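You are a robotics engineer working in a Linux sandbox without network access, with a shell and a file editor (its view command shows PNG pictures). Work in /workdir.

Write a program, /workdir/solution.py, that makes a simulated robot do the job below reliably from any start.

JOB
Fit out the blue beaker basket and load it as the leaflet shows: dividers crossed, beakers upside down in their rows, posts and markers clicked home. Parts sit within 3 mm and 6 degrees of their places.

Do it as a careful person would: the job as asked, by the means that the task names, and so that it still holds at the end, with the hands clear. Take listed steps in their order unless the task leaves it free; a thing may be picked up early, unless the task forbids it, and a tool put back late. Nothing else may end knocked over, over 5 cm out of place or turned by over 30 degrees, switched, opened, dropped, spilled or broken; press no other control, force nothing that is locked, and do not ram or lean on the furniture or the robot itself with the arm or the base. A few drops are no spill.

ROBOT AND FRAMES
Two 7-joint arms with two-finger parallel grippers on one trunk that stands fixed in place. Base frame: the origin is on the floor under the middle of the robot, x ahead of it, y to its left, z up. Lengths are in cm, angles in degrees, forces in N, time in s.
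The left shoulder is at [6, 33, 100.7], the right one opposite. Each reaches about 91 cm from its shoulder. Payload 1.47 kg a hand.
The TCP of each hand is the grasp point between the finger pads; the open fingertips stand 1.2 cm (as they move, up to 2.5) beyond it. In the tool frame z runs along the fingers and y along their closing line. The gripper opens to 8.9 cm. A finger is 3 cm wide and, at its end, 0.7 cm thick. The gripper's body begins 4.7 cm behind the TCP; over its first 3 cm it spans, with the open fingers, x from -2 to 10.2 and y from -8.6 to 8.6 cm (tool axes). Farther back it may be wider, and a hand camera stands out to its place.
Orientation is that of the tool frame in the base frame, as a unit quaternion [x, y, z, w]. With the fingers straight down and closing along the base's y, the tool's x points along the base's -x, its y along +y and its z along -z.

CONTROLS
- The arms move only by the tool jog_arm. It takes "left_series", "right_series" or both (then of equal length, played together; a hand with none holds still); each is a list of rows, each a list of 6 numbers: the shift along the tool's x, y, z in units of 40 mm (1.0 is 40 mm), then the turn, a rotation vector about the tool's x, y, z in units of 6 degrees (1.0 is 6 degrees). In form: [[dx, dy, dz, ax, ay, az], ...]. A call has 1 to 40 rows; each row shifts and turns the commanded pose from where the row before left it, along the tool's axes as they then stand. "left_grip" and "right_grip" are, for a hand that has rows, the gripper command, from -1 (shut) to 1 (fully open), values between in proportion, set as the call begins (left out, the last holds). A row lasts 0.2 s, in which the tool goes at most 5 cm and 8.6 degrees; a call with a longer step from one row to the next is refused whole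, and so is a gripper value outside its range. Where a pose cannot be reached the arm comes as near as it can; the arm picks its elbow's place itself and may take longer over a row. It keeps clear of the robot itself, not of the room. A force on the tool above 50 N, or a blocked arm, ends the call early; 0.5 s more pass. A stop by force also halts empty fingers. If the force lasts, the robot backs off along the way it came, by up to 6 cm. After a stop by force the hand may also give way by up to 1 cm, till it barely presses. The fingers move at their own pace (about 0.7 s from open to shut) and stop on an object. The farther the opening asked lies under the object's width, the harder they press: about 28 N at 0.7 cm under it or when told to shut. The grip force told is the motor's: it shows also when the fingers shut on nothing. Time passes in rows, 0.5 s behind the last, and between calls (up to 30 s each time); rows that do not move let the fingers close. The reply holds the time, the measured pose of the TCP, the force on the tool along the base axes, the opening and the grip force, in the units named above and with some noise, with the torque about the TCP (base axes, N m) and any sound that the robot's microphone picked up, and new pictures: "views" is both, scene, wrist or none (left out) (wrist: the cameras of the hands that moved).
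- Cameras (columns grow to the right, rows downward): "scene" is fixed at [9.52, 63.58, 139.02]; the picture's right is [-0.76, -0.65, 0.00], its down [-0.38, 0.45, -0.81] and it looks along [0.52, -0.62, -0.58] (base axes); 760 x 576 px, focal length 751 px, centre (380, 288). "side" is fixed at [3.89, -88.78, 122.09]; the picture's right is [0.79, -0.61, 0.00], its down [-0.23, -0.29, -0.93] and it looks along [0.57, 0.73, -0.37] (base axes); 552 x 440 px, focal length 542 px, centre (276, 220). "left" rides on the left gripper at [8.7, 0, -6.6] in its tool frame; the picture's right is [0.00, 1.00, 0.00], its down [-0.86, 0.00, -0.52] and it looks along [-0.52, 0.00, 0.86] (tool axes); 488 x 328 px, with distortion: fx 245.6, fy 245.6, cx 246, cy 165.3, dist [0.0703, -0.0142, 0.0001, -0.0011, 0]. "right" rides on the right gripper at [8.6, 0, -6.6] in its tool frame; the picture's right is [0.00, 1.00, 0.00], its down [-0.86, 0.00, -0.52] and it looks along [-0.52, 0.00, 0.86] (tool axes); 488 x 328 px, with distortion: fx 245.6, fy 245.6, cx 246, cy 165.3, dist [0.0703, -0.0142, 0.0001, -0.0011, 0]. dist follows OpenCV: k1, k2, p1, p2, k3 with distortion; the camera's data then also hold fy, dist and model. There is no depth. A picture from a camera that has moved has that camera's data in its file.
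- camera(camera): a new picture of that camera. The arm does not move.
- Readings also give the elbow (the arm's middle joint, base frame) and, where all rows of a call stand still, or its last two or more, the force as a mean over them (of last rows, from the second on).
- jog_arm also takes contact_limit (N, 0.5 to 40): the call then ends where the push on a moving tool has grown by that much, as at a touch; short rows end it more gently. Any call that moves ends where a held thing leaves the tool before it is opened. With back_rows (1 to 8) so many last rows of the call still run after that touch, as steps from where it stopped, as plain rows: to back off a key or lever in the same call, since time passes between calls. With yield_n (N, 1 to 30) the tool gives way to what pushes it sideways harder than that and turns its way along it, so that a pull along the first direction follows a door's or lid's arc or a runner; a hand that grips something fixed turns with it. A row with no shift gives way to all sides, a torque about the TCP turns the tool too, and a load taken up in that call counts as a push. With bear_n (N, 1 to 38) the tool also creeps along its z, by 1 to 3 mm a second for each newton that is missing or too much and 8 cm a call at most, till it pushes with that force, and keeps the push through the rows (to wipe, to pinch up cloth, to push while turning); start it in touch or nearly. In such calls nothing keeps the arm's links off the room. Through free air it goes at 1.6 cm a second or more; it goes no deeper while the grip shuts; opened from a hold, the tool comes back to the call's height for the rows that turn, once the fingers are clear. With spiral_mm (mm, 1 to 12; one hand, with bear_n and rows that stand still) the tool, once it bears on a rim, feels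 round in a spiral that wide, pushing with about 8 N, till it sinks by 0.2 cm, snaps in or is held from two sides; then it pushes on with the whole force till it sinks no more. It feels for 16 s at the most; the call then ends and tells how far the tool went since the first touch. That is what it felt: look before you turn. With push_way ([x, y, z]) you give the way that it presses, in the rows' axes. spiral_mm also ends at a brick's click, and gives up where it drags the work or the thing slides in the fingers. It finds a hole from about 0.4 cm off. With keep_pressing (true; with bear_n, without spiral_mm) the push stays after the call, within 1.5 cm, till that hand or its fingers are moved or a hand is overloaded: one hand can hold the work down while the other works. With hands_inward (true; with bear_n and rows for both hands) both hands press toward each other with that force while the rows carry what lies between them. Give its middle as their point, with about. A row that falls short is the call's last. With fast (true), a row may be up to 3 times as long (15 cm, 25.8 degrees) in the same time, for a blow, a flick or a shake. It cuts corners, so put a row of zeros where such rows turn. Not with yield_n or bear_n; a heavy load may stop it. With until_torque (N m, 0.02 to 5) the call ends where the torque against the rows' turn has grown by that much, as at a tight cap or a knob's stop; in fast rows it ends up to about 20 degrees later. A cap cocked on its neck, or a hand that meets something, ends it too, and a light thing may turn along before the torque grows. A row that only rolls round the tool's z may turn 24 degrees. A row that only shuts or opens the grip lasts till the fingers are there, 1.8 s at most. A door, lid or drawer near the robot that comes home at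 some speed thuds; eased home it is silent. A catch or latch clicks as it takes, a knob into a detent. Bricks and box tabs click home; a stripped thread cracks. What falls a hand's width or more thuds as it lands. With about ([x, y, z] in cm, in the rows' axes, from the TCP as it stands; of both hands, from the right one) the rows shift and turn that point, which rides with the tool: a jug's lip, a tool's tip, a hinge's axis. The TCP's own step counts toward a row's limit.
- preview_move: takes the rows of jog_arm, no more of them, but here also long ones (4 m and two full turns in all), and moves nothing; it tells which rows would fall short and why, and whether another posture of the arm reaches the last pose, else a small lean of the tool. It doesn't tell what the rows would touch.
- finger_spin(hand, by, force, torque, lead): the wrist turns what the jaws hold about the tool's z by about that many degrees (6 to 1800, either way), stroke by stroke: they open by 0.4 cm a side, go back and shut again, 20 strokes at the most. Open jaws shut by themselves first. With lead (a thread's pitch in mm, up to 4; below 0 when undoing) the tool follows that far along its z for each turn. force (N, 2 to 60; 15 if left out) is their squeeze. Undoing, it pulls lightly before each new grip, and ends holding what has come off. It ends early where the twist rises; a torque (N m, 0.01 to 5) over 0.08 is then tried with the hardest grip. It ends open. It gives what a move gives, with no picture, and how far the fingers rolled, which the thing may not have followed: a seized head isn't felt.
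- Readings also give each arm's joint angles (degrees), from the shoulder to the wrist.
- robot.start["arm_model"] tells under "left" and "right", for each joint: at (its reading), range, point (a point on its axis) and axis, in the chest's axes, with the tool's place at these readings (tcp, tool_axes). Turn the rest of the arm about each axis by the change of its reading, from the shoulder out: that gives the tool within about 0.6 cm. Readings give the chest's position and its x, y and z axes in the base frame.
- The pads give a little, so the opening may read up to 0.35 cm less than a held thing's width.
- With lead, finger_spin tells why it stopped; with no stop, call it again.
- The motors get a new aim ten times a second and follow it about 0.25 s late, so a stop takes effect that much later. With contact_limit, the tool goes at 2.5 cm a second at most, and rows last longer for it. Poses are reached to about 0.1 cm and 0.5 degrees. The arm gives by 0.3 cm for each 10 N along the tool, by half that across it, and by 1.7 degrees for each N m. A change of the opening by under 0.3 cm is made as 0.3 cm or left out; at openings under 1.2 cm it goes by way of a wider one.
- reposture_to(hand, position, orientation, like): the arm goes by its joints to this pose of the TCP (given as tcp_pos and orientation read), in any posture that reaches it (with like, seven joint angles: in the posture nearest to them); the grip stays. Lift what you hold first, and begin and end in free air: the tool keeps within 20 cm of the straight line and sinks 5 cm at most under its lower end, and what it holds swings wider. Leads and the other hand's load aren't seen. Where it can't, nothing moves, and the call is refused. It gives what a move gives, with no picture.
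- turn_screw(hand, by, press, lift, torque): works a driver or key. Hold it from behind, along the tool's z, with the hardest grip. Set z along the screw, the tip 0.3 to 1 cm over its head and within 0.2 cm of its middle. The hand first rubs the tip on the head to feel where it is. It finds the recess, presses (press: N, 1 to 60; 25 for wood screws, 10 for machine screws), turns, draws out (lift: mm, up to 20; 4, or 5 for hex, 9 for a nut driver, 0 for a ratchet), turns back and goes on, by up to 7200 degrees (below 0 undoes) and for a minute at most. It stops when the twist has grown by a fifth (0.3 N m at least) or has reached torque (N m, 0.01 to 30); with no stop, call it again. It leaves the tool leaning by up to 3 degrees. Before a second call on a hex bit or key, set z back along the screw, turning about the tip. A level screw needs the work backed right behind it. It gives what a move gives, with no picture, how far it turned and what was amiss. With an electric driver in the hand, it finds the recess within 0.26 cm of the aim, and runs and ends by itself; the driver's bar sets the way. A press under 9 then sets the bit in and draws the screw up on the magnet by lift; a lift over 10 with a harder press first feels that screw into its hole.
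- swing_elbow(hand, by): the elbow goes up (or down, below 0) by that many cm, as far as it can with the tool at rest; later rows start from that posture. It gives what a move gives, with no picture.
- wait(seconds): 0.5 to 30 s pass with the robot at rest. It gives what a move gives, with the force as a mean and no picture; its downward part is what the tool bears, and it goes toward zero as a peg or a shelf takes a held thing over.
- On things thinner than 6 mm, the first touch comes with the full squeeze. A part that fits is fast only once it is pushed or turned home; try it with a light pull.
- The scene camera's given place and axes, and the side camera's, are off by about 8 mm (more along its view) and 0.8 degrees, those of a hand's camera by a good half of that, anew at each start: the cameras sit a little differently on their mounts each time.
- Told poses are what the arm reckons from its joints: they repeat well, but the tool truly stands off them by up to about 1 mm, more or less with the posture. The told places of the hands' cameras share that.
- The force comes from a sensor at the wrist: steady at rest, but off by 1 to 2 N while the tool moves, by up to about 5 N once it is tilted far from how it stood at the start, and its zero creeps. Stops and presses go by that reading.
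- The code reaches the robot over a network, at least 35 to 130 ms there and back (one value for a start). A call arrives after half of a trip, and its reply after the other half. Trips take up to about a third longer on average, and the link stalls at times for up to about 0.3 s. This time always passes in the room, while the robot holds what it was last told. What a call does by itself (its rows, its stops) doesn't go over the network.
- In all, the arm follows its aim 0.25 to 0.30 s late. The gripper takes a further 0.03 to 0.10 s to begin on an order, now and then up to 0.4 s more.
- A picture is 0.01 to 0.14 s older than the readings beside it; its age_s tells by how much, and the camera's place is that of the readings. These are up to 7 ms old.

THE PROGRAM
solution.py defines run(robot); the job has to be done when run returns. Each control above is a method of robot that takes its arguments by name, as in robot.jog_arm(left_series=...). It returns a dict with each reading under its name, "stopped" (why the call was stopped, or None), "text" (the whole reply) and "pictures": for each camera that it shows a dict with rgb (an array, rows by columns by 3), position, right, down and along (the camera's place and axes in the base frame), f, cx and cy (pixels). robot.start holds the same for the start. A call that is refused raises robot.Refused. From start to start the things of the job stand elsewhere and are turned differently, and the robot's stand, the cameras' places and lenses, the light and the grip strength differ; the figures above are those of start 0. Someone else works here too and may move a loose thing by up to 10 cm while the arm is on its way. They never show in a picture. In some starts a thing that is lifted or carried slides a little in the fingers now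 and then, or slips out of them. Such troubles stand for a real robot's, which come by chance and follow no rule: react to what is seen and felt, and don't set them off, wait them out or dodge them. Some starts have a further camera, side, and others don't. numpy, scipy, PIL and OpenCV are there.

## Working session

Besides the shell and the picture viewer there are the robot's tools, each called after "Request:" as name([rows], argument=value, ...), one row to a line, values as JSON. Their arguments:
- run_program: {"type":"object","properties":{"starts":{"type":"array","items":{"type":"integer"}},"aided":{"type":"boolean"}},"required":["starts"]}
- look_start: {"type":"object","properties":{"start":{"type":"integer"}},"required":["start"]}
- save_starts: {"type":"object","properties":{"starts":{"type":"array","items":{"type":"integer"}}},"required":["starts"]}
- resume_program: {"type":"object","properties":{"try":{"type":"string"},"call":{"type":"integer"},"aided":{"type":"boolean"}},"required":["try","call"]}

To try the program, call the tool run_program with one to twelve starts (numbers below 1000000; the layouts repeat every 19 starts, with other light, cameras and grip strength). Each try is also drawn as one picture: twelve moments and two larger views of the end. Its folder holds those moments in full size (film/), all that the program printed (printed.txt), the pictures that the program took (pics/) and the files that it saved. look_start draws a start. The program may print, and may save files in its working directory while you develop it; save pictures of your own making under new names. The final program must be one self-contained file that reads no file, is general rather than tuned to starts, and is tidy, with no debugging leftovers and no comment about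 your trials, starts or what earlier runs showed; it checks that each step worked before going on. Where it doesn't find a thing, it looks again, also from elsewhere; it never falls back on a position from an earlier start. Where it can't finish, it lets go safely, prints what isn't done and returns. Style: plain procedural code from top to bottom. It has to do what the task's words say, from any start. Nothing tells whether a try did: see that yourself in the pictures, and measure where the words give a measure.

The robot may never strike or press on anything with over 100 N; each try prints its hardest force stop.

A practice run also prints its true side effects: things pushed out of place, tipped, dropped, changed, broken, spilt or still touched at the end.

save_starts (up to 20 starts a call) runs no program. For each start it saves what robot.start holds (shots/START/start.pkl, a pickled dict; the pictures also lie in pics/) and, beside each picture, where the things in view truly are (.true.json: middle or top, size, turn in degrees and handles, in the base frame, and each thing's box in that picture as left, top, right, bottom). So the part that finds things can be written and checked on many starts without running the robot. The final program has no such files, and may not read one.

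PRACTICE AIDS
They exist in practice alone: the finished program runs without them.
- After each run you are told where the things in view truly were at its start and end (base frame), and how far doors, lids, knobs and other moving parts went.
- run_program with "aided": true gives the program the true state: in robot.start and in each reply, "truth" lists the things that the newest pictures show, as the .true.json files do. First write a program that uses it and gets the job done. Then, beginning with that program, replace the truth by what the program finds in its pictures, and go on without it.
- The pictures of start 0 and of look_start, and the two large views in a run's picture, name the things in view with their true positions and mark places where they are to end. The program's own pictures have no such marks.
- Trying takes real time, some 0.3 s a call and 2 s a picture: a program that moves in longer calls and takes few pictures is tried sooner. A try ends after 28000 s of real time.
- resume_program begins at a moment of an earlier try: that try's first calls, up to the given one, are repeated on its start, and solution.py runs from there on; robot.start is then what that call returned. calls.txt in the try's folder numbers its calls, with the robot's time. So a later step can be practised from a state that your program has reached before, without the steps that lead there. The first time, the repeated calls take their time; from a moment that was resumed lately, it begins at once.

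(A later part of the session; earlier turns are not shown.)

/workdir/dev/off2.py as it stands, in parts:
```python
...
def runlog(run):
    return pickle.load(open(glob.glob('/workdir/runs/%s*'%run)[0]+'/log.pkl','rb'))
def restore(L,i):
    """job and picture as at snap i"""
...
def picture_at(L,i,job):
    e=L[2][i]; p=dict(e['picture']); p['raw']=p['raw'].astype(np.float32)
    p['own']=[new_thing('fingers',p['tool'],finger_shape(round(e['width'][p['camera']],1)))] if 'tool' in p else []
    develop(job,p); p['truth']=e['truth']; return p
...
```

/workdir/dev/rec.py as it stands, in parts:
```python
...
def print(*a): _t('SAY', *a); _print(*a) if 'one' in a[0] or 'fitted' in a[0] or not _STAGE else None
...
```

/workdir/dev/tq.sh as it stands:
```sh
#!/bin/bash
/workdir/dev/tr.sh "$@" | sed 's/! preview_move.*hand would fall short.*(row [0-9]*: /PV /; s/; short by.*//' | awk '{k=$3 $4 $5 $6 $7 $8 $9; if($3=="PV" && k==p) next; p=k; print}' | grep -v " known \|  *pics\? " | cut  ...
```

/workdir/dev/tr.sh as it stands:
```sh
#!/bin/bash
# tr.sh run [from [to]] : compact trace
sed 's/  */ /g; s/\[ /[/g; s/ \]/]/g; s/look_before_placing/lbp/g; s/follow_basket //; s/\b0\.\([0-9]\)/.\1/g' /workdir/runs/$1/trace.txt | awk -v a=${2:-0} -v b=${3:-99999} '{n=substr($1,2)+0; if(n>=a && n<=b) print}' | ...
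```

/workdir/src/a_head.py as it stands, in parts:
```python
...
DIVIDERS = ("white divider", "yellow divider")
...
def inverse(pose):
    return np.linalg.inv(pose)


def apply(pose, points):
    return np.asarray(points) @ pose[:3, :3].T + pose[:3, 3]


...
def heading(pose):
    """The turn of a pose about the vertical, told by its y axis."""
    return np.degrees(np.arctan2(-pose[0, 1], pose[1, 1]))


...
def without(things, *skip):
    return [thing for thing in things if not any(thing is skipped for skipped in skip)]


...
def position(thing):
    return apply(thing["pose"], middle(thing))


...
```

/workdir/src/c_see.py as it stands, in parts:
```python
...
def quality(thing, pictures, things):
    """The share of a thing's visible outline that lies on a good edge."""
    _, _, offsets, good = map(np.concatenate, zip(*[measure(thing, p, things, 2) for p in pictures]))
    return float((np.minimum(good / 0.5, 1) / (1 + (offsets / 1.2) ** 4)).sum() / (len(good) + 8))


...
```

Request:
run_program(starts=[136,142,143,144,145,146,147,148], aided=true)

```text
start 136: the program ran to its end; ended at 783 s after 389 calls; force stops 0; side effects: none; picture: runs/040_start136/film.png
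truly, at the start (base frame, cm): beaker basket middle [51.8, 5.0, 76.2], turned -90.0 degrees; yellow divider middle [47.3, -25.1, 77.3], turned -81.0 degrees; white divider middle [43.4, -25.7, 77.3], turned -81.0 degrees; yellow divider middle [39.4, -26.3, 77.3], turned -81.0 degrees; white divider middle [35.5, -26.9, 77.3], turned -81.0 degrees; red beaker middle [57.6, 34.5, 79.2], turned 90.0 degrees; red beaker middle [48.4, 43.0, 79.2], turned 90.0 degrees; red beaker middle [66.8, 26.0, 79.2], turned 90.0 degrees; white beaker middle [48.4, 26.0, 78.7], turned 90.0 degrees; white beaker middle [66.8, 43.0, 78.7], turned 90.0 degrees; white beaker middle [57.6, 43.0, 78.7], turned 90.0 degrees; steel beaker middle [66.8, 34.5, 78.2], turned 90.0 degrees; steel beaker middle [57.6, 26.0, 78.2], turned 90.0 degrees; steel beaker middle [48.4, 34.5, 78.2], turned 90.0 degrees; stacking post middle [39.0, 44.6, 79.1], turned 87.0 degrees; stacking post middle [38.8, 40.4, 79.1], turned 87.0 degrees
truly, at the end (base frame, cm): beaker basket middle [51.9, 5.0, 76.2], turned -90.0 degrees; yellow divider middle [52.3, 9.0, 77.2], turned 0.0 degrees; white divider middle [56.3, 5.0, 77.2], turned -90.0 degrees; yellow divider middle [52.3, 1.1, 77.2], turned 0.0 degrees; white divider middle [48.3, 5.0, 77.2], turned -90.0 degrees; red beaker middle [57.6, 34.5, 79.2], turned 90.0 degrees; red beaker middle [48.4, 43.0, 79.2], turned 90.0 degrees; red beaker middle [66.8, 26.0, 79.2], turned 90.0 degrees; white beaker middle [48.4, 26.0, 78.7], turned 90.0 degrees; white beaker middle [66.8, 43.0, 78.7], turned 90.0 degrees; white beaker middle [57.6, 43.0, 78.7], turned 90.0 degrees; steel beaker middle [66.8, 34.5, 78.2], turned 90.0 degrees; steel beaker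 middle [57.6, 26.0, 78.2], turned 90.0 degrees; steel beaker middle [48.4, 34.5, 78.2], turned 90.0 degrees; stacking post middle [39.0, 44.6, 79.1], turned 87.0 degrees; stacking post middle [38.8, 40.4, 79.1], turned 87.0 degrees
halted
cpu 142 real 826 pics 73

start 142: the program ran to its end; ended at 1093 s after 587 calls; force stops 0; side effects: none; picture: runs/040_start142/film.png
truly, at the start (base frame, cm): beaker basket middle [51.8, 10.0, 76.2], turned -90.0 degrees; yellow divider middle [48.0, -23.9, 77.3], turned -105.0 degrees; white divider middle [44.1, -22.9, 77.3], turned -105.0 degrees; yellow divider middle [40.3, -21.9, 77.3], turned -105.0 degrees; white divider middle [36.4, -20.8, 77.3], turned -105.0 degrees; red beaker middle [57.6, 39.5, 79.2], turned 90.0 degrees; red beaker middle [48.4, 48.0, 79.2], turned 90.0 degrees; red beaker middle [66.8, 31.0, 79.2], turned 90.0 degrees; white beaker middle [48.4, 31.0, 78.7], turned 90.0 degrees; white beaker middle [66.8, 48.0, 78.7], turned 90.0 degrees; white beaker middle [57.6, 48.0, 78.7], turned 90.0 degrees; steel beaker middle [66.8, 39.5, 78.2], turned 90.0 degrees; steel beaker middle [57.6, 31.0, 78.2], turned 90.0 degrees; steel beaker middle [48.4, 39.5, 78.2], turned 90.0 degrees; stacking post middle [37.7, 49.5, 79.1], turned 90.0 degrees; stacking post middle [37.7, 45.3, 79.1], turned 90.0 degrees
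truly, at the end (base frame, cm): beaker basket middle [51.7, 9.9, 76.2], turned -90.0 degrees; yellow divider middle [52.0, 5.9, 77.2], turned -180.0 degrees; white divider middle [48.0, 9.9, 77.2], turned 90.0 degrees; yellow divider middle [52.0, 13.9, 77.2], turned 0.0 degrees; white divider middle [56.0, 9.9, 77.2], turned 90.0 degrees; red beaker middle [57.6, 39.5, 79.2], turned 90.0 degrees; red beaker middle [48.4, 48.0, 79.2], turned 90.0 degrees; red beaker middle [66.8, 31.0, 79.2], turned 90.0 degrees; white beaker middle [48.4, 31.0, 78.7], turned 90.0 degrees; white beaker middle [66.8, 48.0, 78.7], turned 90.0 degrees; white beaker middle [57.6, 48.0, 78.7], turned 90.0 degrees; steel beaker middle [66.8, 39.5, 78.2], turned 90.0 degrees; steel beaker middle [57.6, 31.0, 78.2], turned 90.0 degrees; steel beaker middle [48.4, 39.5, 78.2], turned 90.0 degrees; stacking post middle [37.7, 49.5, 79.1], turned 90.0 degrees; stacking post middle [37.7, 45.3, 79.1], turned 90.0 degrees
halted
cpu 169 real 1129 pics 101

start 143: the program ran to its end; ended at 592 s after 331 calls; force stops 0; side effects: none; picture: runs/040_start143/film.png
truly, at the start (base frame, cm): beaker basket middle [61.8, 10.0, 76.2], turned -90.0 degrees; yellow divider middle [57.3, -19.5, 77.3], turned -82.0 degrees; white divider middle [53.3, -20.0, 77.3], turned -82.0 degrees; yellow divider middle [49.3, -20.6, 77.3], turned -82.0 degrees; white divider middle [45.4, -21.2, 77.3], turned -82.0 degrees; red beaker middle [67.6, 39.5, 79.2], turned 90.0 degrees; red beaker middle [58.4, 48.0, 79.2], turned 90.0 degrees; red beaker middle [76.8, 31.0, 79.2], turned 90.0 degrees; white beaker middle [58.4, 31.0, 78.7], turned 90.0 degrees; white beaker middle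 [76.8, 48.0, 78.7], turned 90.0 degrees; white beaker middle [67.6, 48.0, 78.7], turned 90.0 degrees; steel beaker middle [76.8, 39.5, 78.2], turned 90.0 degrees; steel beaker middle [67.6, 31.0, 78.2], turned 90.0 degrees; steel beaker middle [58.4, 39.5, 78.2], turned 90.0 degrees; stacking post middle [48.4, 50.1, 79.1], turned 89.0 degrees; stacking post middle [48.3, 45.9, 79.1], turned 89.0 degrees
truly, at the end (base frame, cm): beaker basket middle [62.0, 10.2, 76.2], turned -90.0 degrees; yellow divider middle [62.3, 14.1, 77.2], turned 0.0 degrees; white divider middle [58.3, 10.2, 77.2], turned -90.0 degrees; yellow divider middle [62.2, 6.2, 77.2], turned 180.0 degrees; white divider middle [66.3, 10.2, 77.2], turned -90.0 degrees; red beaker middle [67.6, 39.5, 79.2], turned 90.0 degrees; red beaker middle [58.4, 48.0, 79.2], turned 90.0 degrees; red beaker middle [76.8, 31.0, 79.2], turned 90.0 degrees; white beaker middle [58.4, 31.0, 78.7], turned 90.0 degrees; white beaker middle [76.8, 48.0, 78.7], turned 90.0 degrees; white beaker middle [67.6, 48.0, 78.7], turned 90.0 degrees; steel beaker middle [76.8, 39.5, 78.2], turned 90.0 degrees; steel beaker middle [67.6, 31.0, 78.2], turned 90.0 degrees; steel beaker middle [58.4, 39.5, 78.2], turned 90.0 degrees; stacking post middle [48.4, 50.1, 79.1], turned 89.0 degrees; stacking post middle [48.3, 45.9, 79.1], turned 89.0 degrees
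halted
cpu 75 real 663 pics 58

start 144: the program ran to its end; ended at 569 s after 294 calls; force stops 0; side effects: none; picture: runs/040_start144/film.png
truly, at the start (base frame, cm): beaker basket middle [66.8, 0.0, 76.2], turned -90.0 degrees; yellow divider middle [63.4, -37.9, 77.3], turned -98.0 degrees; white divider middle [59.4, -37.3, 77.3], turned -98.0 degrees; yellow divider middle [55.5, -36.7, 77.3], turned -98.0 degrees; white divider middle [51.5, -36.2, 77.3], turned -98.0 degrees; red beaker middle [73.1, 28.5, 79.2], turned 90.0 degrees; red beaker middle [64.0, 37.1, 79.2], turned 90.0 degrees; red beaker middle [82.3, 20.0, 79.2], turned 90.0 degrees; white beaker middle [63.9, 20.1, 78.7], turned 90.0 degrees; white beaker middle [82.4, 37.0, 78.7], turned 90.0 degrees; white beaker middle [73.2, 37.0, 78.7], turned 90.0 degrees; steel beaker middle [82.3, 28.5, 78.2], turned 90.0 degrees; steel beaker middle [73.1, 20.0, 78.2], turned 90.0 degrees; steel beaker middle [63.9, 28.6, 78.2], turned 90.0 degrees; stacking post middle [52.7, 39.5, 79.1], turned 90.0 degrees; stacking post middle [52.7, 35.3, 79.1], turned 90.0 degrees
truly, at the end (base frame, cm): beaker basket middle [67.1, -0.1, 76.2], turned -90.0 degrees; yellow divider middle [67.4, -4.1, 77.2], turned 0.0 degrees; white divider middle [71.4, -0.1, 77.2], turned -90.0 degrees; yellow divider middle [67.4, 3.9, 77.2], turned 0.0 degrees; white divider middle [63.4, -0.1, 77.2], turned -90.0 degrees; red beaker middle [73.1, 28.5, 79.2], turned 90.0 degrees; red beaker middle [64.0, 37.1, 79.2], turned 90.0 degrees; red beaker middle [82.3, 20.0, 79.2], turned 90.0 degrees; white beaker middle [63.9, 20.1, 78.7], turned 90.0 degrees; white beaker middle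 [82.4, 37.0, 78.7], turned 90.0 degrees; white beaker middle [73.2, 37.0, 78.7], turned 90.0 degrees; steel beaker middle [82.3, 28.5, 78.2], turned 90.0 degrees; steel beaker middle [73.1, 20.0, 78.2], turned 90.0 degrees; steel beaker middle [63.9, 28.6, 78.2], turned 90.0 degrees; stacking post middle [52.7, 39.5, 79.1], turned 90.0 degrees; stacking post middle [52.7, 35.3, 79.1], turned 90.0 degrees
halted
cpu 95 real 652 pics 49

start 145: the program ran to its end; ended at 951 s after 457 calls; force stops 0; side effects: none; picture: runs/040_start145/film.png
truly, at the start (base frame, cm): beaker basket middle [61.8, -5.0, 76.2], turned -90.0 degrees; yellow divider middle [58.4, -36.8, 77.3], turned -74.0 degrees; white divider middle [54.5, -37.9, 77.3], turned -74.0 degrees; yellow divider middle [50.7, -39.1, 77.3], turned -74.0 degrees; white divider middle [46.8, -40.2, 77.3], turned -74.0 degrees; red beaker middle [67.6, 24.5, 79.2], turned 90.0 degrees; red beaker middle [58.4, 33.0, 79.2], turned 90.0 degrees; red beaker middle [76.8, 16.0, 79.2], turned 90.0 degrees; white beaker middle [58.4, 16.0, 78.7], turned 90.0 degrees; white beaker middle [76.8, 33.0, 78.7], turned 90.0 degrees; white beaker middle [67.6, 33.0, 78.7], turned 90.0 degrees; steel beaker middle [76.8, 24.5, 78.2], turned 90.0 degrees; steel beaker middle [67.6, 16.0, 78.2], turned 90.0 degrees; steel beaker middle [58.4, 24.5, 78.2], turned 90.0 degrees; stacking post middle [47.7, 34.4, 79.1], turned 94.0 degrees; stacking post middle [48.0, 30.2, 79.1], turned 94.0 degrees
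truly, at the end (base frame, cm): beaker basket middle [61.8, -4.9, 76.2], turned -90.0 degrees; yellow divider middle [62.1, -0.9, 77.2], turned 0.0 degrees; white divider middle [66.1, -4.9, 77.2], turned -90.0 degrees; yellow divider middle [62.1, -8.9, 77.2], turned 0.0 degrees; white divider middle [58.1, -4.9, 77.2], turned -90.0 degrees; red beaker middle [67.6, 24.5, 79.2], turned 90.0 degrees; red beaker middle [58.4, 33.0, 79.2], turned 90.0 degrees; red beaker middle [76.8, 16.0, 79.2], turned 90.0 degrees; white beaker middle [58.4, 16.0, 78.7], turned 90.0 degrees; white beaker middle [76.8, 33.0, 78.7], turned 90.0 degrees; white beaker middle [67.6, 33.0, 78.7], turned 90.0 degrees; steel beaker middle [76.8, 24.5, 78.2], turned 90.0 degrees; steel beaker middle [67.6, 16.0, 78.2], turned 90.0 degrees; steel beaker middle [58.4, 24.5, 78.2], turned 90.0 degrees; stacking post middle [47.7, 34.4, 79.1], turned 94.0 degrees; stacking post middle [48.0, 30.2, 79.1], turned 94.0 degrees
white divider: the fingers didn't close on it alone
halted
cpu 182 real 1026 pics 88

start 146: the program ran to its end; ended at 494 s after 268 calls; force stops 0; side effects: none; picture: runs/040_start146/film.png
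truly, at the start (base frame, cm): beaker basket middle [51.8, 10.0, 76.2], turned -90.0 degrees; yellow divider middle [50.1, -24.7, 77.3], turned -96.0 degrees; white divider middle [46.1, -24.3, 77.3], turned -96.0 degrees; yellow divider middle [42.1, -24.0, 77.3], turned -96.0 degrees; white divider middle [38.2, -23.6, 77.3], turned -96.0 degrees; red beaker middle [57.6, 39.5, 79.2], turned 90.0 degrees; red beaker middle [48.4, 48.0, 79.2], turned 90.0 degrees; red beaker middle [66.8, 31.0, 79.2], turned 90.0 degrees; white beaker middle [48.4, 31.0, 78.7], turned 90.0 degrees; white beaker middle [66.8, 48.0, 78.7], turned 90.0 degrees; white beaker middle [57.6, 48.0, 78.7], turned 90.0 degrees; steel beaker middle [66.8, 39.5, 78.2], turned 90.0 degrees; steel beaker middle [57.6, 31.0, 78.2], turned 90.0 degrees; steel beaker middle [48.4, 39.5, 78.2], turned 90.0 degrees; stacking post middle [35.4, 50.3, 79.1], turned 99.0 degrees; stacking post middle [36.0, 46.1, 79.1], turned 99.0 degrees
truly, at the end (base frame, cm): beaker basket middle [51.8, 9.9, 76.2], turned -89.0 degrees; yellow divider middle [52.2, 6.0, 77.2], turned 1.0 degrees; white divider middle [48.2, 9.9, 77.2], turned -89.0 degrees; yellow divider middle [52.2, 13.9, 77.2], turned 1.0 degrees; white divider middle [56.2, 10.0, 77.2], turned -89.0 degrees; red beaker middle [57.6, 39.5, 79.2], turned 90.0 degrees; red beaker middle [48.4, 48.0, 79.2], turned 90.0 degrees; red beaker middle [66.8, 31.0, 79.2], turned 90.0 degrees; white beaker middle [48.4, 31.0, 78.7], turned 90.0 degrees; white beaker middle [66.8, 48.0, 78.7], turned 90.0 degrees; white beaker middle [57.6, 48.0, 78.7], turned 90.0 degrees; steel beaker middle [66.8, 39.5, 78.2], turned 90.0 degrees; steel beaker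 middle [57.6, 31.0, 78.2], turned 90.0 degrees; steel beaker middle [48.4, 39.5, 78.2], turned 90.0 degrees; stacking post middle [35.4, 50.3, 79.1], turned 99.0 degrees; stacking post middle [36.0, 46.1, 79.1], turned 99.0 degrees
halted
cpu 79 real 544 pics 45

start 147: the program ran to its end; ended at 446 s after 249 calls; force stops 0; side effects: none; picture: runs/040_start147/film.png
truly, at the start (base frame, cm): beaker basket middle [56.8, 0.0, 76.2], turned -90.0 degrees; yellow divider middle [52.0, -35.1, 77.3], turned -79.0 degrees; white divider middle [48.1, -35.8, 77.3], turned -79.0 degrees; yellow divider middle [44.2, -36.6, 77.3], turned -79.0 degrees; white divider middle [40.2, -37.3, 77.3], turned -79.0 degrees; red beaker middle [61.8, 29.2, 79.2], turned 89.0 degrees; red beaker middle [52.7, 37.9, 79.2], turned 89.0 degrees; red beaker middle [70.8, 20.5, 79.2], turned 89.0 degrees; white beaker middle [52.4, 20.9, 78.7], turned 89.0 degrees; white beaker middle [71.1, 37.5, 78.7], turned 89.0 degrees; white beaker middle [61.9, 37.7, 78.7], turned 89.0 degrees; steel beaker middle [71.0, 29.0, 78.2], turned 89.0 degrees; steel beaker middle [61.6, 20.7, 78.2], turned 89.0 degrees; steel beaker middle [52.6, 29.4, 78.2], turned 89.0 degrees; stacking post middle [42.7, 39.5, 79.1], turned 90.0 degrees; stacking post middle [42.7, 35.3, 79.1], turned 90.0 degrees
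truly, at the end (base frame, cm): beaker basket middle [56.9, -0.1, 76.2], turned -90.0 degrees; yellow divider middle [57.2, -4.1, 77.2], turned 0.0 degrees; white divider middle [61.2, -0.1, 77.2], turned -90.0 degrees; yellow divider middle [57.2, 3.8, 77.2], turned 0.0 degrees; white divider middle [53.2, -0.1, 77.2], turned -90.0 degrees; red beaker middle [61.8, 29.2, 79.2], turned 89.0 degrees; red beaker middle [52.7, 37.9, 79.2], turned 89.0 degrees; red beaker middle [70.8, 20.5, 79.2], turned 89.0 degrees; white beaker middle [52.4, 20.9, 78.7], turned 89.0 degrees; white beaker middle [71.1, 37.5, 78.7], turned 89.0 degrees; white beaker middle [61.9, 37.7, 78.7], turned 89.0 degrees; steel beaker middle [71.0, 29.0, 78.2], turned 89.0 degrees; steel beaker middle [61.6, 20.7, 78.2], turned 89.0 degrees; steel beaker middle [52.6, 29.4, 78.2], turned 89.0 degrees; stacking post middle [42.7, 39.5, 79.1], turned 90.0 degrees; stacking post middle [42.7, 35.3, 79.1], turned 90.0 degrees
halted
cpu 65 real 525 pics 39

start 148: the program ran to its end; ended at 793 s after 371 calls; force stops 0; side effects: none; picture: runs/040_start148/film.png
truly, at the start (base frame, cm): beaker basket middle [51.8, 5.0, 76.2], turned -90.0 degrees; yellow divider middle [48.5, -30.5, 77.3], turned -105.0 degrees; white divider middle [44.7, -29.5, 77.3], turned -105.0 degrees; yellow divider middle [40.8, -28.5, 77.3], turned -105.0 degrees; white divider middle [36.9, -27.5, 77.3], turned -105.0 degrees; red beaker middle [57.9, 34.2, 79.2], turned 88.0 degrees; red beaker middle [49.0, 43.0, 79.2], turned 88.0 degrees; red beaker middle [66.9, 25.5, 79.2], turned 88.0 degrees; white beaker middle [48.5, 26.0, 78.7], turned 88.0 degrees; white beaker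 middle [67.3, 42.5, 78.7], turned 88.0 degrees; white beaker middle [58.2, 42.7, 78.7], turned 88.0 degrees; steel beaker middle [67.1, 34.0, 78.2], turned 88.0 degrees; steel beaker middle [57.7, 25.7, 78.2], turned 88.0 degrees; steel beaker middle [48.7, 34.5, 78.2], turned 88.0 degrees; stacking post middle [37.5, 44.7, 79.1], turned 89.0 degrees; stacking post middle [37.4, 40.5, 79.1], turned 89.0 degrees
truly, at the end (base frame, cm): beaker basket middle [51.9, 5.0, 76.2], turned -90.0 degrees; yellow divider middle [52.2, 1.1, 77.2], turned 0.0 degrees; white divider middle [48.2, 5.1, 77.2], turned 90.0 degrees; yellow divider middle [52.1, 9.0, 77.2], turned -180.0 degrees; white divider middle [56.2, 5.1, 77.2], turned -90.0 degrees; red beaker middle [57.9, 34.2, 79.2], turned 88.0 degrees; red beaker middle [49.0, 43.0, 79.2], turned 88.0 degrees; red beaker middle [66.9, 25.5, 79.2], turned 88.0 degrees; white beaker middle [48.5, 26.0, 78.7], turned 88.0 degrees; white beaker middle [67.3, 42.5, 78.7], turned 88.0 degrees; white beaker middle [58.2, 42.7, 78.7], turned 88.0 degrees; steel beaker middle [67.1, 34.0, 78.2], turned 88.0 degrees; steel beaker middle [57.7, 25.7, 78.2], turned 88.0 degrees; steel beaker middle [48.7, 34.5, 78.2], turned 88.0 degrees; stacking post middle [37.5, 44.7, 79.1], turned 89.0 degrees; stacking post middle [37.4, 40.5, 79.1], turned 89.0 degrees
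halted
cpu 123 real 859 pics 66
```

```bash
cd /workdir; for s in 136 142 143 144 145 146 147 148; do echo "== $s"; dev/tq.sh 040_start$s | grep -E "STAGED|SAY|SHOVE|TAKE.*relay|! jog|REFUSED|WORK.*[4-9]$" | cut -c1-130; done; grep -n MOST_TRIES src/a_head.py; sed -n 1,40p src/a_head.py
```

```text
== 136
[58 114s] STAGED DROP white divider [43.3 -25.8 86.2]
[58 114s] SAY white divider: lost
[133 237s] STAGED DROP white divider [35.5 -27. 86.1]
[133 237s] SAY white divider: lost
[233 463s] SHOVE ('right', np.float64(3.8), array([40.01, -41.72, 80.04]), array([38.9 , -34.61, 80.04]), 0)
[240 496s] SAY white divider: pushed along to free its end
[294 625s] TAKE white divider left tilt 43->43 yaw 92->92 w 5.4 cost 3.6(.8) from [36.4 -21.3 78.] to relay
== 142
[72 162s] STAGED DROP white divider [36.3 -20.9 81.4]
[72 162s] SAY white divider: the held thing left the tool
[126 268s] TAKE white divider left tilt 8->8 yaw 73->73 w 5.4 cost 3.2(1.3) from [32.9 -19.4 74.6] to relay
[186 379s] STAGED DROP white divider [44. -23. 81.5]
[186 379s] SAY white divider: the held thing left the tool
[258 538s] SHOVE ('left', np.float64(6.5), array([49.77, -8.9 , 78.23]), array([47.84, -15.84, 78.23]), 10)
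[267 572s] SAY white divider: pushed along to free its end
[310 668s] TAKE white divider right tilt 55->55 yaw -105->-105 w .3 cost 6.0(1.5) from [44.7 -29. 77.] to relay
[424 833s] SAY yellow divider: not seated
[525 972s] TAKE yellow divider right tilt 18->18 yaw 72->72 w 5.4 cost 2.9(1.3) from [51.8 -26. 78.1] to relay
== 143
[80 144s] SAY white divider: not where it was seen
[157 270s] ! jog_arm {'heard': 'thud'}
[158 272s] STAGED DROP yellow divider [48.7 -20.7 87.2]
[158 272s] SAY yellow divider: lost
[208 375s] TAKE yellow divider left tilt 0->0 yaw 101->101 w 5.4 cost 3.4(1.3) from [51.6 -20.3 76.6] to relay
[260 469s] ! jog_arm {'stopped': 'the held thing left the tool'}
[260 469s] STAGED DROP yellow divider [56.6 -19.4 81.5]
[260 469s] SAY yellow divider: lost
== 144
[96 219s] STAGED DROP white divider [59.3 -37.3 86.2]
[96 219s] SAY white divider: lost
[202 405s] STAGED DROP yellow divider [61.4 -33.6 87.3]
[202 405s] SAY yellow divider: lost
== 145
[57 118s] STAGED DROP white divider [54.6 -37.9 81.4]
[57 118s] SAY white divider: lost
[123 243s] STAGED DROP white divider [47. -40.3 86.2]
[123 243s] SAY white divider: lost
[176 362s] TAKE white divider right tilt 42->42 yaw -74->-74 w 5.4 cost 5.0(1.3) from [48.7 -39.6 78.] to relay
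[186 399s] SAY white divider: the fingers didn't close on it alone
[250 557s] WORK white divider 4
[250 557s] SHOVE ('right', np.float64(3.8), array([54.96, -53.49, 79.87]), array([52.6 , -46.69, 79.87]), 0)
[257 589s] SAY white divider: pushed along to free its end
[295 671s] WORK white divider 5
[303 688s] SAY white divider: not where it was seen
[333 744s] WORK white divider 6
[361 788s] TAKE white divider left tilt 43->43 yaw 103->103 w 5.4 cost 3.7(.8) from [48. -34.7 77.8] to relay
== 146
[57 121s] STAGED DROP white divider [38.1 -23.7 81.3]
[57 121s] SAY white divider: the held thing left the tool
[153 306s] STAGED DROP white divider [46.1 -24.3 86.]
[153 306s] SAY white divider: lost
== 147
[59 123s] STAGED DROP white divider [40.4 -37.3 86.2]
[59 123s] SAY white divider: lost
[132 255s] STAGED DROP white divider [40.4 -37.4 81.3]
[132 255s] SAY white divider: the held thing left the tool
== 148
[86 160s] STAGED DROP white divider [44.8 -29.5 81.4]
[86 160s] SAY white divider: the held thing left the tool
[143 284s] SHOVE ('right', np.float64(3.7), array([43.04, -44.75, 79.96]), array([44.89, -37.79, 79.96]), 0)
[150 318s] SAY white divider: pushed along to free its end
[206 460s] TAKE white divider left tilt 42->42 yaw -111->-111 w 5.4 cost 3.5(.8) from [48. -24.7 77.9] to relay
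[293 618s] STAGED DROP yellow divider [40.8 -28.5 87.2]
[293 618s] SAY yellow divider: lost
[335 712s] TAKE yellow divider right tilt 0->0 yaw 71->71 w 5.4 cost 2.0(.8) from [44.1 -29.1 76.6] to relay
36:MOST_TRIES = 8
"""Fit out the blue beaker basket and load it as its leaflet shows.

Every thing is modelled as a few convex solids. The same solids serve to find a thing (their outline is
fitted to the edges in the hand cameras' pictures) and to keep the hands clear of it. Lengths are in cm,
angles in degrees, and a pose is a 4 x 4 matrix in the robot's base frame.
"""
import functools
import itertools

import cv2
import numpy as np
from scipy.optimize import least_squares
from scipy.spatial import ConvexHull
from scipy.spatial.transform import Rotation

HANDS = ("left", "right")
BEAKERS = ("red beaker", "white beaker", "steel beaker")
DIVIDERS = ("white divider", "yellow divider")
MARKERS = ("orange marker", "green marker")
PARTS = BEAKERS + ("post",) + DIVIDERS[::-1] + MARKERS

# The basket's frame: origin on the table under the middle of the floor grid, studs toward -x.
FLOOR, WALL_TOP, WALL_IN, WALL_OUT = 0.5, 4.52, 12.13, 12.49
GROOVE, CELL, SOCKET, POST_FOOT = 4.0, 8.05, 13.15, 2.0
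STUD_X, STUD_Y, TAB_TOP, STUD_TOP = -13.95, 7.0, 3.0, 4.07

HEIGHT = {"red beaker": 9.5, "white beaker": 8.5, "steel beaker": 7.6, "white divider": 5.4,
          "yellow divider": 5.4, "post": 9.0, "orange marker": 2.2, "green marker": 2.2}
TALLEST = 11.5
GRID_BARS = 24
TABLE_DEPTH, TABLE_LENGTH = 44.0, 102.0

# The arm: from the TCP to the wrist's cross link, that link, and from there to the shoulder when stretched.
HAND_LENGTH, WRIST_LINK, STRETCH = 24.7, 7.6, 64.8
FULL_OPEN = 8.9
MOST_TRIES = 8
NO_WAY, ASKEW = "no clear way within reach", "askew in the fingers"


# ---------------------------------------------------------------- poses
```

```bash
cd /workdir; dev/tr.sh 040_start142 | awk '{n=substr($1,2)+0; if(n>=345 && n<=530) print}' | grep -v "glide lead r 4\|fit basket\| pic " | cut -c1-150 | head -70; echo; dev/tr.sh 040_start143 | awk '{n=substr($1,2)+0; if(n>=43 && n<=125) print}' | grep -v "glide lead\|known.*\(beaker\|post\|marker\)\|fit basket" | cut -c1-150 | head -30
```

```text
[345 733s] glide lead l 4 err [.01 .03 -.21] F [.3 .6 -.9] w .28
[346 734s] glide lead l 4 err [.01 -.07 -.13] F [-.3 -.8 -.9] w .28
[347 737s] glide lead l 7 err [.01 -.04 -.13] F [-.1 -1. -1.] w .28
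[348 739s] glide lead l 5 STOP err [.03 -.08 .53] F [0. -.9 -.1] w .28
[348 739s] SEAT True off [.01 -.15 .03] F [0. -.9 -.1] []
[350 741s] done put None
[350 741s] WORK yellow divider 1
[350 741s] TAKE yellow divider right tilt 3->0 yaw -105->0 w .3 cost .8(.0) from [48. -24. 77.5] to [52.1 6. 74.5]
[354 747s] glide follow l err [-.01 .25 -.38] F [.2 -.6 0.] w 2.2
[360 754s] fit take yellow divider q .78 [-.3 .09 0. -.04 -.16 -.44] T [-.14 .06 .18] tilt 0/3
[362 760s] grip r .28 24.9
[369 768s] rim .49
[372 772s] fit measure_in_hand yellow divider q .91 [-.08 .06 -.05 .08 .64 -.28] T [-.03 .02 .07] tilt 1/1
[374 775s] glide lead r 7 STOP err [.07 .06 6.39] F [1.2 0. .8] w .28
[374 775s] SEAT False off [.07 .06 7.19] F [1.2 0. .8] []
[377 776s] rim .48
[380 777s] fit measure_in_hand yellow divider q .90 [.03 -.01 -.02 .21 -.09 .36] T [.01 .01 .1] tilt 0/0
[384 784s] glide lead r 7 STOP err [-.06 -0. 6.34] F [.3 -.4 .8] w .28
[384 784s] SEAT False off [-.06 .02 7.14] F [.3 -.4 .8] []
[387 786s] rim .52
[390 790s] fit measure_in_hand yellow divider q .90 [-.03 -.01 0. .09 -.07 .05] T [-.04 .07 .08] tilt 0/0
[394 797s] glide lead r 7 STOP err [-.01 -.1 6.33] F [.6 .3 .7] w .28
[394 797s] SEAT False off [-0. .04 7.13] F [.6 .3 .7] []
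[397 798s] rim .42
[400 802s] fit measure_in_hand yellow divider q .89 [.06 .03 -.01 .07 .04 .01] T [.01 .05 .07] tilt 1/0
[404 809s] glide lead r 7 STOP err [-.01 .11 6.31] F [.2 .2 1.2] w .28
[404 809s] SEAT False off [-.02 -.03 7.11] F [.2 .2 1.2] []
[407 810s] rim .51
[410 814s] fit measure_in_hand yellow divider q .90 [-.07 -.02 .01 .01 -.14 .02] T [-.13 .03 .08] tilt 1/0
[414 821s] glide lead r 7 STOP err [.04 .04 6.31] F [.3 .1 1.] w .28
[414 821s] SEAT False off [.04 .05 7.11] F [.3 .1 1.] []
[417 822s] rim .48
[420 826s] fit measure_in_hand yellow divider q .90 [.03 .01 0. 0. .19 -.04] T [-.05 .07 .05] tilt 0/0
[424 833s] glide lead r 7 STOP err [.02 -.04 6.3] F [.4 -.3 .8] w .28
[424 833s] SEAT False off [-0. -.03 7.1] F [.4 -.3 .8] []
[424 833s] TROUBLE put not seated
[424 833s] SAY yellow divider: not seated
[430 842s] glide lead r 3 STOP err [-.04 -.02 4.53] F [1.2 -.6 1.4] w .28
[432 844s] FORGET recover yellow divider [48.1 -24. 80.7]
[449 874s] pics look_again [78, 79, 80, 81]
[450 874s] ! preview_move {'left hand would fall short': 'row 6, 7, 8, 9, 10, 11, 12 (row 6: joint 1 at its end (1 is at the shoulder); short by 4.0 c
[451 874s] ! preview_move {'left hand would fall short': 'row 6, 7, 8, 9, 10, 11, 12 (row 6: joint 1 at its end (1 is at the shoulder); short by 4.2 c
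[452 874s] ! preview_move {'left hand would fall short': 'row 5, 6, 7, 8, 9, 10, 11, 12 (row 5: joint 1 at its end (1 is at the shoulder); short by 2.
[453 874s] ! preview_move {'left hand would fall short': 'row 6, 7, 8, 9, 10, 11, 12 (row 6: joint 1 at its end (1 is at the shoulder); short by 4.0 c
[454 874s] ! preview_move {'left hand would fall short': 'row 6, 7, 8, 9, 10, 11, 12 (row 6: joint 1 at its end (1 is at the shoulder); short by 4.2 c
[455 874s] ! preview_move {'left hand would fall short': 'row 5, 6, 7, 8, 9, 10, 11, 12 (row 5: joint 1 at its end (1 is at the shoulder); short by 2.
[455 874s] travel <genexpr> left no clear way within reach [36.23 -28.12 98.16]
[456 874s] ! preview_move {'left hand would fall short': 'row 8, 9, 10 (row 8: joint 1 at its end (1 is at the shoulder); short by 2.7 cm and 6.0 degr
[457 874s] ! preview_move {'left hand would fall short': 'row 8, 9, 10 (row 8: joint 1 at its end (1 is at the shoulder); short by 3.2 cm and 7.0 degr
[458 874s] ! preview_move {'left hand would fall short': 'row 7, 8, 9, 10 (row 7: joint 1 at its end (1 is at the shoulder); short by 3.4 cm and 8.0 d
[459 874s] ! preview_move {'left hand would fall short': 'row 8, 9, 10 (row 8: joint 1 at its end (1 is at the shoulder); short by 2.7 cm and 6.0 degr
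[460 874s] ! preview_move {'left hand would fall short': 'row 8, 9, 10 (row 8: joint 1 at its end (1 is at the shoulder); short by 3.2 cm and 7.0 degr
[461 874s] ! preview_move {'left hand would fall short': 'row 7, 8, 9, 10 (row 7: joint 1 at its end (1 is at the shoulder); short by 3.4 cm and 8.0 d
[461 874s] travel <genexpr> left no clear way within reach [48.43 -22.85 101.21]
[462 874s] ! preview_move {'left hand would fall short': 'row 8, 9, 10 (row 8: joint 1 at its end (1 is at the shoulder); short by 1.2 cm and 3.0 degr
[463 874s] ! preview_move {'left hand would fall short': 'row 8, 9, 10 (row 8: joint 1 at its end (1 is at the shoulder); short by 1.5 cm and 3.0 degr
[464 874s] ! preview_move {'left hand would fall short': 'row 7, 8, 9, 10 (row 7: joint 1 at its end (1 is at the shoulder); short by 1.7 cm and 4.0 d
[465 874s] ! preview_move {'left hand would fall short': 'row 8, 9, 10 (row 8: joint 1 at its end (1 is at the shoulder); short by 1.2 cm and 3.0 degr
[466 874s] ! preview_move {'left hand would fall short': 'row 8, 9, 10 (row 8: joint 1 at its end (1 is at the shoulder); short by 1.5 cm and 3.0 degr
[467 874s] ! preview_move {'left hand would fall short': 'row 7, 8, 9, 10 (row 7: joint 1 at its end (1 is at the shoulder); short by 1.7 cm and 4.0 d
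[467 874s] travel <genexpr> left no clear way within reach [48.74 -22.27 95.84]
[468 874s] ! preview_move {'left hand would fall short': 'row 6, 7, 8, 9, 10, 11, 12 (row 6: joint 1 at its end (1 is at the shoulder); short by 1.7 c
[469 874s] ! preview_move {'left hand would fall short': 'row 6, 7, 8, 9, 10, 11, 12 (row 6: joint 1 at its end (1 is at the shoulder); short by 2.0 c
[470 874s] ! preview_move {'left hand would fall short': 'row 5, 6, 7, 8, 9, 10, 11, 12 (row 5: joint 1 at its end (1 is at the shoulder); short by .9
[471 874s] ! preview_move {'left hand would fall short': 'row 6, 7, 8, 9, 10, 11, 12 (row 6: joint 1 at its end (1 is at the shoulder); short by 1.7 c
[472 874s] ! preview_move {'left hand would fall short': 'row 6, 7, 8, 9, 10, 11, 12 (row 6: joint 1 at its end (1 is at the shoulder); short by 2.0 c
[473 874s] ! preview_move {'left hand would fall short': 'row 5, 6, 7, 8, 9, 10, 11, 12 (row 5: joint 1 at its end (1 is at the shoulder); short by .9
[473 874s] travel <genexpr> left no clear way within reach [35.57 -24.9 98.16]
[474 874s] ! preview_move {'left hand would fall short': 'row 8, 9, 10 (row 8: joint 1 at its end (1 is at the shoulder); short by 1.7 cm and 3.0 degr
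[475 874s] ! preview_move {'left hand would fall short': 'row 8, 9, 10 (row 8: joint 1 at its end (1 is at the shoulder); short by 2.3 cm and 4.0 degr

[43 68s] pics survey [6, 7, 8, 9, 10]
[43 68s] upright red beaker 3 [58.4 48. 74.4] [76.8 31. 74.5] [67.7 39.5 74.4]
[43 68s] upright white beaker 3 [67.7 48. 74.4] [58.4 31. 74.5] [76.9 48. 74.4]
[43 68s] upright steel beaker 3 [67.6 31. 74.5] [58.4 39.5 74.4] [76.9 39.5 74.4]
[43 68s] upright post 4 [48.2 37.5 74.6] [48.4 45.9 74.6] [48.3 41.7 74.6] [48.4 50.2 74.6]
[43 68s] upright yellow divider 2 [57.3 -19.5 74.7] [49.3 -20.5 74.7]
[43 68s] upright white divider 2 [53.3 -20.1 74.7] [44.6 -20.9 74.6]
[43 68s] upright orange marker 1 [48.6 30.9 74.6]
[43 68s] upright green marker 1 [44. 10. 74.1]
[43 68s] fit settle orange marker q .89 [0. -0. .01 0. 0. -.44] 
[43 68s] settled [48.62 30.92 75.75] [0. 0. 1.] 
[43 68s] fit settle green marker q .90 [0. -.01 0. 0. 0. -.23] 
[43 68s] settled [44.02 9.97 75.23] [0. 0. 1.] 
[43 68s] WORK white divider 1
[43 68s] TAKE white divider right tilt 14->15 yaw -78->-90 w .3 cost 1.8(.0) from [44.6 -20.9 77.3] to [66.1 10. 74.5]
[51 106s] pic 11 right take
[51 106s] fit take white divider q .50 [.16 0. 0. 0. 0. -1.58] T [-.65 .29 -.02] tilt 0/0
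[53 112s] grip r .27 24.8
[59 119s] pic 12 right lbp
[62 120s] pic 13 left lbp
[62 120s] fit measure_in_hand white divider q .92 [.32 -.01 .11 -.16 .07 -.17] T [.1 .05 .05] tilt 0/0
[69 133s] SEAT True off [-0. .21 .07] F [.1 -.4 .4] []
[71 135s] done put None
[71 135s] WORK white divider 1
[71 135s] TAKE white divider right tilt 0->0 yaw -82->-90 w .3 cost 1.1(.0) from [53.3 -20.1 77.4] to [58.2 10.1 74.5]
[80 144s] pic 14 right take
[80 144s] fit take white divider q .74 [-.68 -.05 0. 0. 0. 1.66] T [.03 -.18 .14] tilt 0/0
[80 144s] TROUBLE take not where it was seen
[80 144s] SAY white divider: not where it was seen
[80 144s] FORGET recover white divider [52.6 -20.2 77.4]
```

```bash
cd /workdir; dev/tr.sh 040_start142 | awk '{n=substr($1,2)+0; if(n>=310 && n<=380) print}' | grep " pic " | head; cat dev/strip.py; cat dev/sn.py
```

```text
[316 682s] pic 60 right take
[327 700s] pic 61 left hand_over
[328 700s] pic 62 right hand_over
[338 721s] pic 63 left lbp
[341 726s] pic 64 right lbp
[360 754s] pic 65 right take
[369 768s] pic 66 right lbp
[372 772s] pic 67 left lbp
[377 776s] pic 68 right lbp
[380 777s] pic 69 left lbp
import sys,glob,cv2,numpy as np,os
d=glob.glob('/workdir/runs/%s'%sys.argv[1])[0]; a,b=int(sys.argv[2]),int(sys.argv[3]); out=sys.argv[4]
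fs=sorted(glob.glob(d+'/pics/*.png')); print(len(fs))
ims=[]
for f in fs[a:(b or None)]:
    e=cv2.imread(f)
    if e.shape[:2]!=(328,488): continue
    e=np.clip(255*(e[::-1,::-1]/255.)**.7,0,255).astype(np.uint8)
    e=cv2.resize(e,(390,262),interpolation=cv2.INTER_AREA)
    cv2.putText(e,os.path.basename(f)[:-4],(5,20),0,.6,(0,255,255),2); ims.append(e)
c=5
while len(ims)%c: ims.append(np.zeros_like(ims[0]))
cv2.imwrite('/workdir/v/'+out,np.vstack([np.hstack(ims[k:k+c]) for k in range(0,len(ims),c)]))
import sys,pickle,glob,cv2,numpy as np
# sn.py run "[idx]" cols scale
out=[]
for a in sys.argv[3:]:
    run,idx=a.split(':'); d=glob.glob('/workdir/runs/%s*'%run)[0]
    s,l,sn=pickle.load(open(d+'/log.pkl','rb'))
    for i in eval('['+idx+']'):
        im=cv2.resize(sn[i]['picture']['raw'][::-1,::-1,::-1],(int(488*float(sys.argv[2])),int(328*float(sys.argv[2]))),interpolation=cv2.INTER_CUBIC)
        cv2.putText(im,'%s %d c%d'%(run[9:],i,sn[i]['n']),(4,14),0,.45,(0,255,255),1); out.append(im)
c=int(sys.argv[1])
while len(out)%c: out.append(np.zeros_like(out[0]))
cv2.imwrite('/workdir/v/a.png',np.vstack([np.hstack(out[k:k+c]) for k in range(0,len(out),c)]))
```

```bash
cd /workdir; python dev/sn.py 3 1.0 040_start142:63,64,65,66,67,69
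```

```text
(no output)
```

View /workdir/v/a.png

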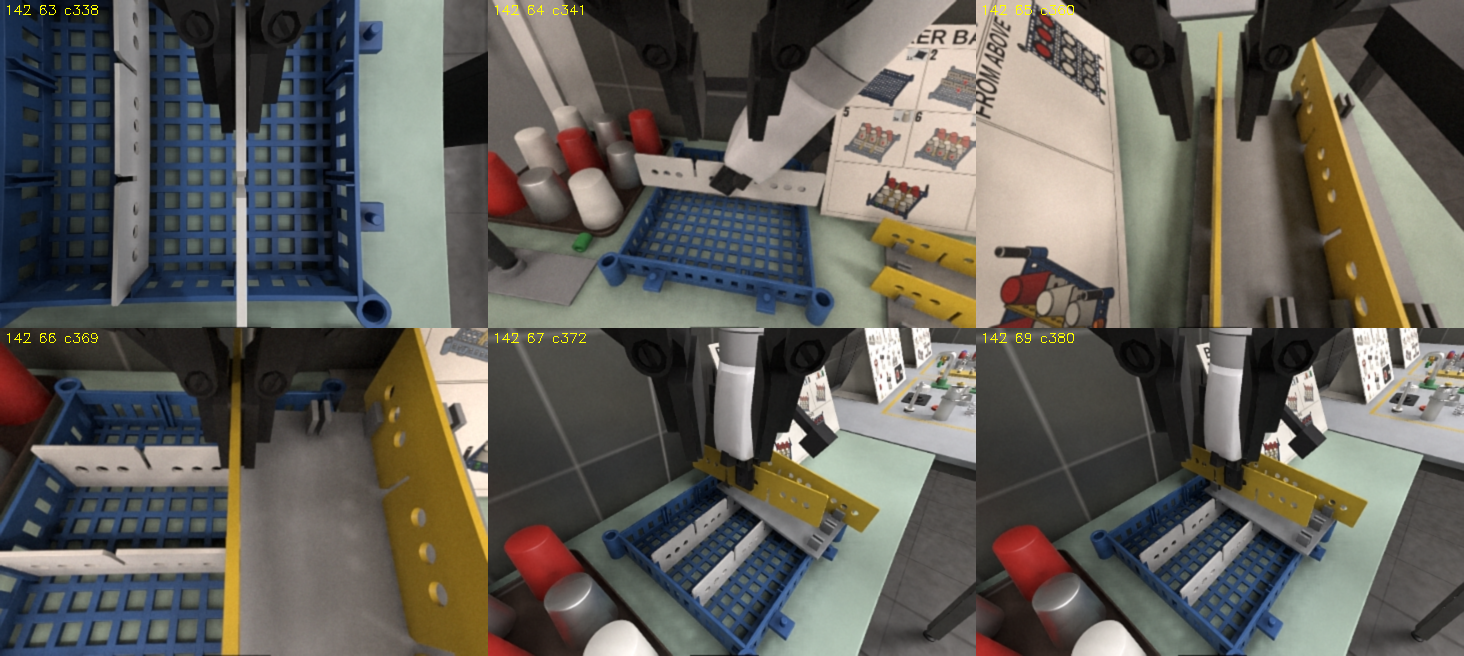

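```bash
cd /workdir; cat dev/ov.py | head -30; python dev/sn.py 3 1.0 040_start143:0,1,2,9,10,11
```

```text
# ov.py cols half scale kind run:idx,... : overlays about a known thing, before and after the in-hand measurement
exec(open('dev/off2.py').read())
cols,half,S,kind=int(sys.argv[1]),int(sys.argv[2]),int(sys.argv[3]),sys.argv[4]
ims=[]
for a in sys.argv[5:]:
    run,idx=a.split(':'); L=runlog(run)
    for i in eval('['+idx+']'):
        job,p=restore(L,i)
        j=i
        while not any(kind in t['kind'] for t in job['things']): j+=1; job,_=restore(L,j)
        ts=[t for t in job['things'] if kind in t['kind']]
        t=min(ts,key=lambda t:np.linalg.norm(position(t)-p['pose'][:3,3]))
        u,v=(S*px(p,position(t)[None])[0]).round().astype(int)+1000
        im=np.pad(overlay(p,[t],job['things'],S),((1000,1000),(1000,1000),(0,0)))[v-half*S:v+half*S,u-half*S:u+half*S][::-1,::-1].copy()
        cv2.putText(im,'%s %d'%(run[9:],i),(4,14),0,.45,(0,255,255),1); ims.append(im[::-1,::-1])
show(ims,cols)
```

View /workdir/v/a.png

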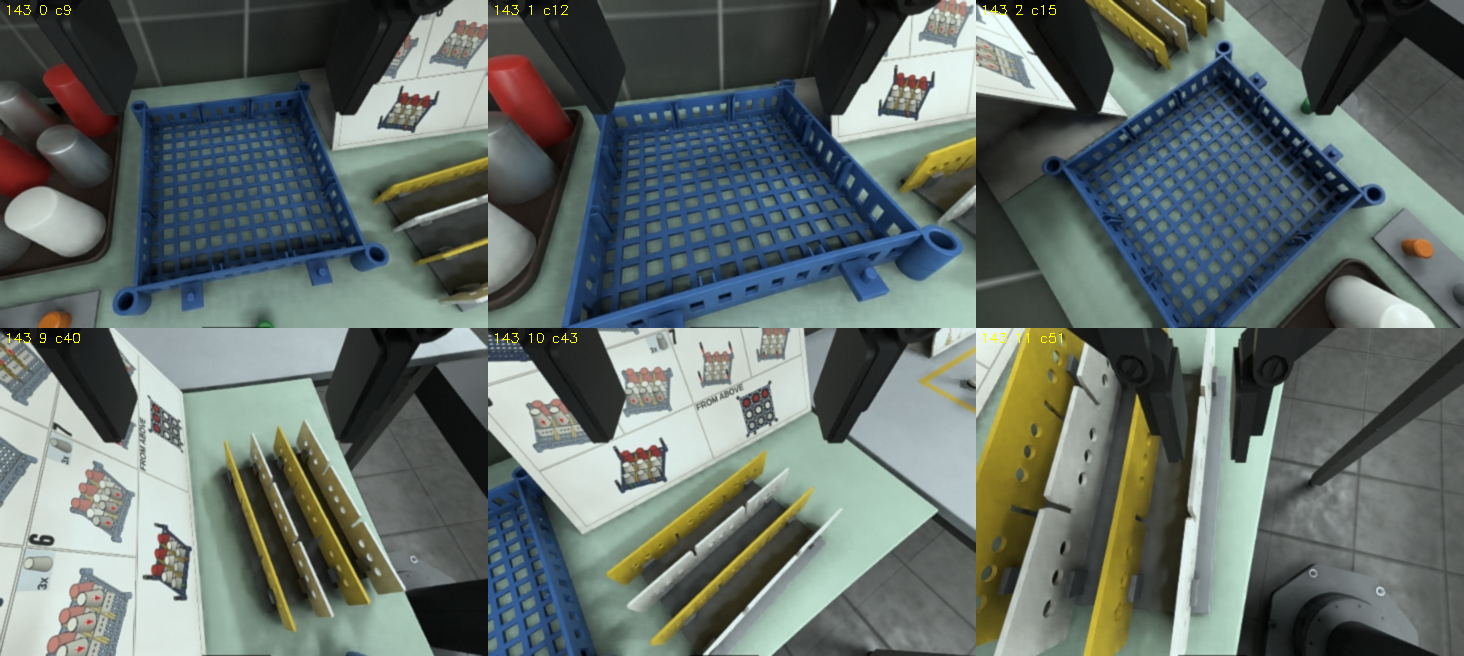

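```bash
cd /workdir; cat > dev/y11.py <<'EOF'
exec(open('dev/off2.py').read())
import re
seen = set(); allq = []
for d in sorted(glob.glob('runs/0[234]*'), reverse=True):
    st = d.split('start')[1]
    if st in seen or not os.path.exists(d + '/trace.txt'): continue
    tr = open(d + '/trace.txt').read()
    if 'pics survey [6, 7, 8, 9, 10]' not in tr: continue
    try: L = runlog(d[5:])
    except Exception: continue
    if len(L[2]) < 12 or not L[2][10]['truth']: continue
    seen.add(st)
    job, _ = restore(L, 11); truth = L[2][10]['truth'] + L[2][9]['truth']
    pics = [picture_at(L, i, job) for i in range(11)]
    out = []
    for t in [t for t in job['things'] if t['kind'] in DIVIDERS]:
        x = min([x for x in truth if x['name'] == t['kind']], key=lambda x: np.linalg.norm(position(t) - x['centre']))
        e = apply(inverse(t['pose']), np.array(x['centre'])); dy = (heading(t['pose']) - x['yaw'] + 90) % 180 - 90
        q = quality(t, pics, without(job['things'], t)); allq.append((q, abs(e[0]), abs(e[1]), abs(dy)))
        if abs(e[0]) > 0.4 or abs(e[1]) > 0.25 or abs(dy) > 1.5: out.append('%s q %.2f along %.2f side %.2f yaw %.1f' % (t['kind'], q, e[0], e[1], dy))
    if out: print(d, out, flush=True)
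    if len(sys.argv) > 1: exec(open(sys.argv[1]).read())
print(len(seen), np.percentile(allq, [0, 5, 50, 95, 100], axis=0))
EOF
python dev/y11.py
```

```text
runs/040_start147 ['white divider q 0.78 along 0.03 side 0.07 yaw -1.5', 'white divider q 0.76 along 0.05 side -0.06 yaw -1.7']
runs/040_start145 ['white divider q 0.58 along 1.69 side -0.03 yaw 0.2']
runs/040_start143 ['white divider q 0.50 along 0.45 side 0.73 yaw 4.3']
runs/039_start134 ['white divider q 0.55 along -2.00 side 0.04 yaw -0.1']
runs/034_start156 ['white divider q 0.38 along 2.46 side 4.79 yaw -1.0']
runs/029_start124 ['white divider q 0.62 along 0.18 side 0.33 yaw 2.1']
runs/028_start117 ['white divider q 0.45 along 3.27 side 1.10 yaw 7.1']
runs/020_start107 ['white divider q 0.58 along 1.38 side 0.12 yaw 0.3']
runs/020_start105 ['white divider q 0.42 along 0.19 side 0.68 yaw 3.7']
54 [[0.38 0.   0.   0.01]
 [0.74 0.   0.   0.05]
 [0.86 0.04 0.04 0.29]
 [0.91 0.14 0.12 0.91]
 [0.93 3.27 4.79 7.14]]
```

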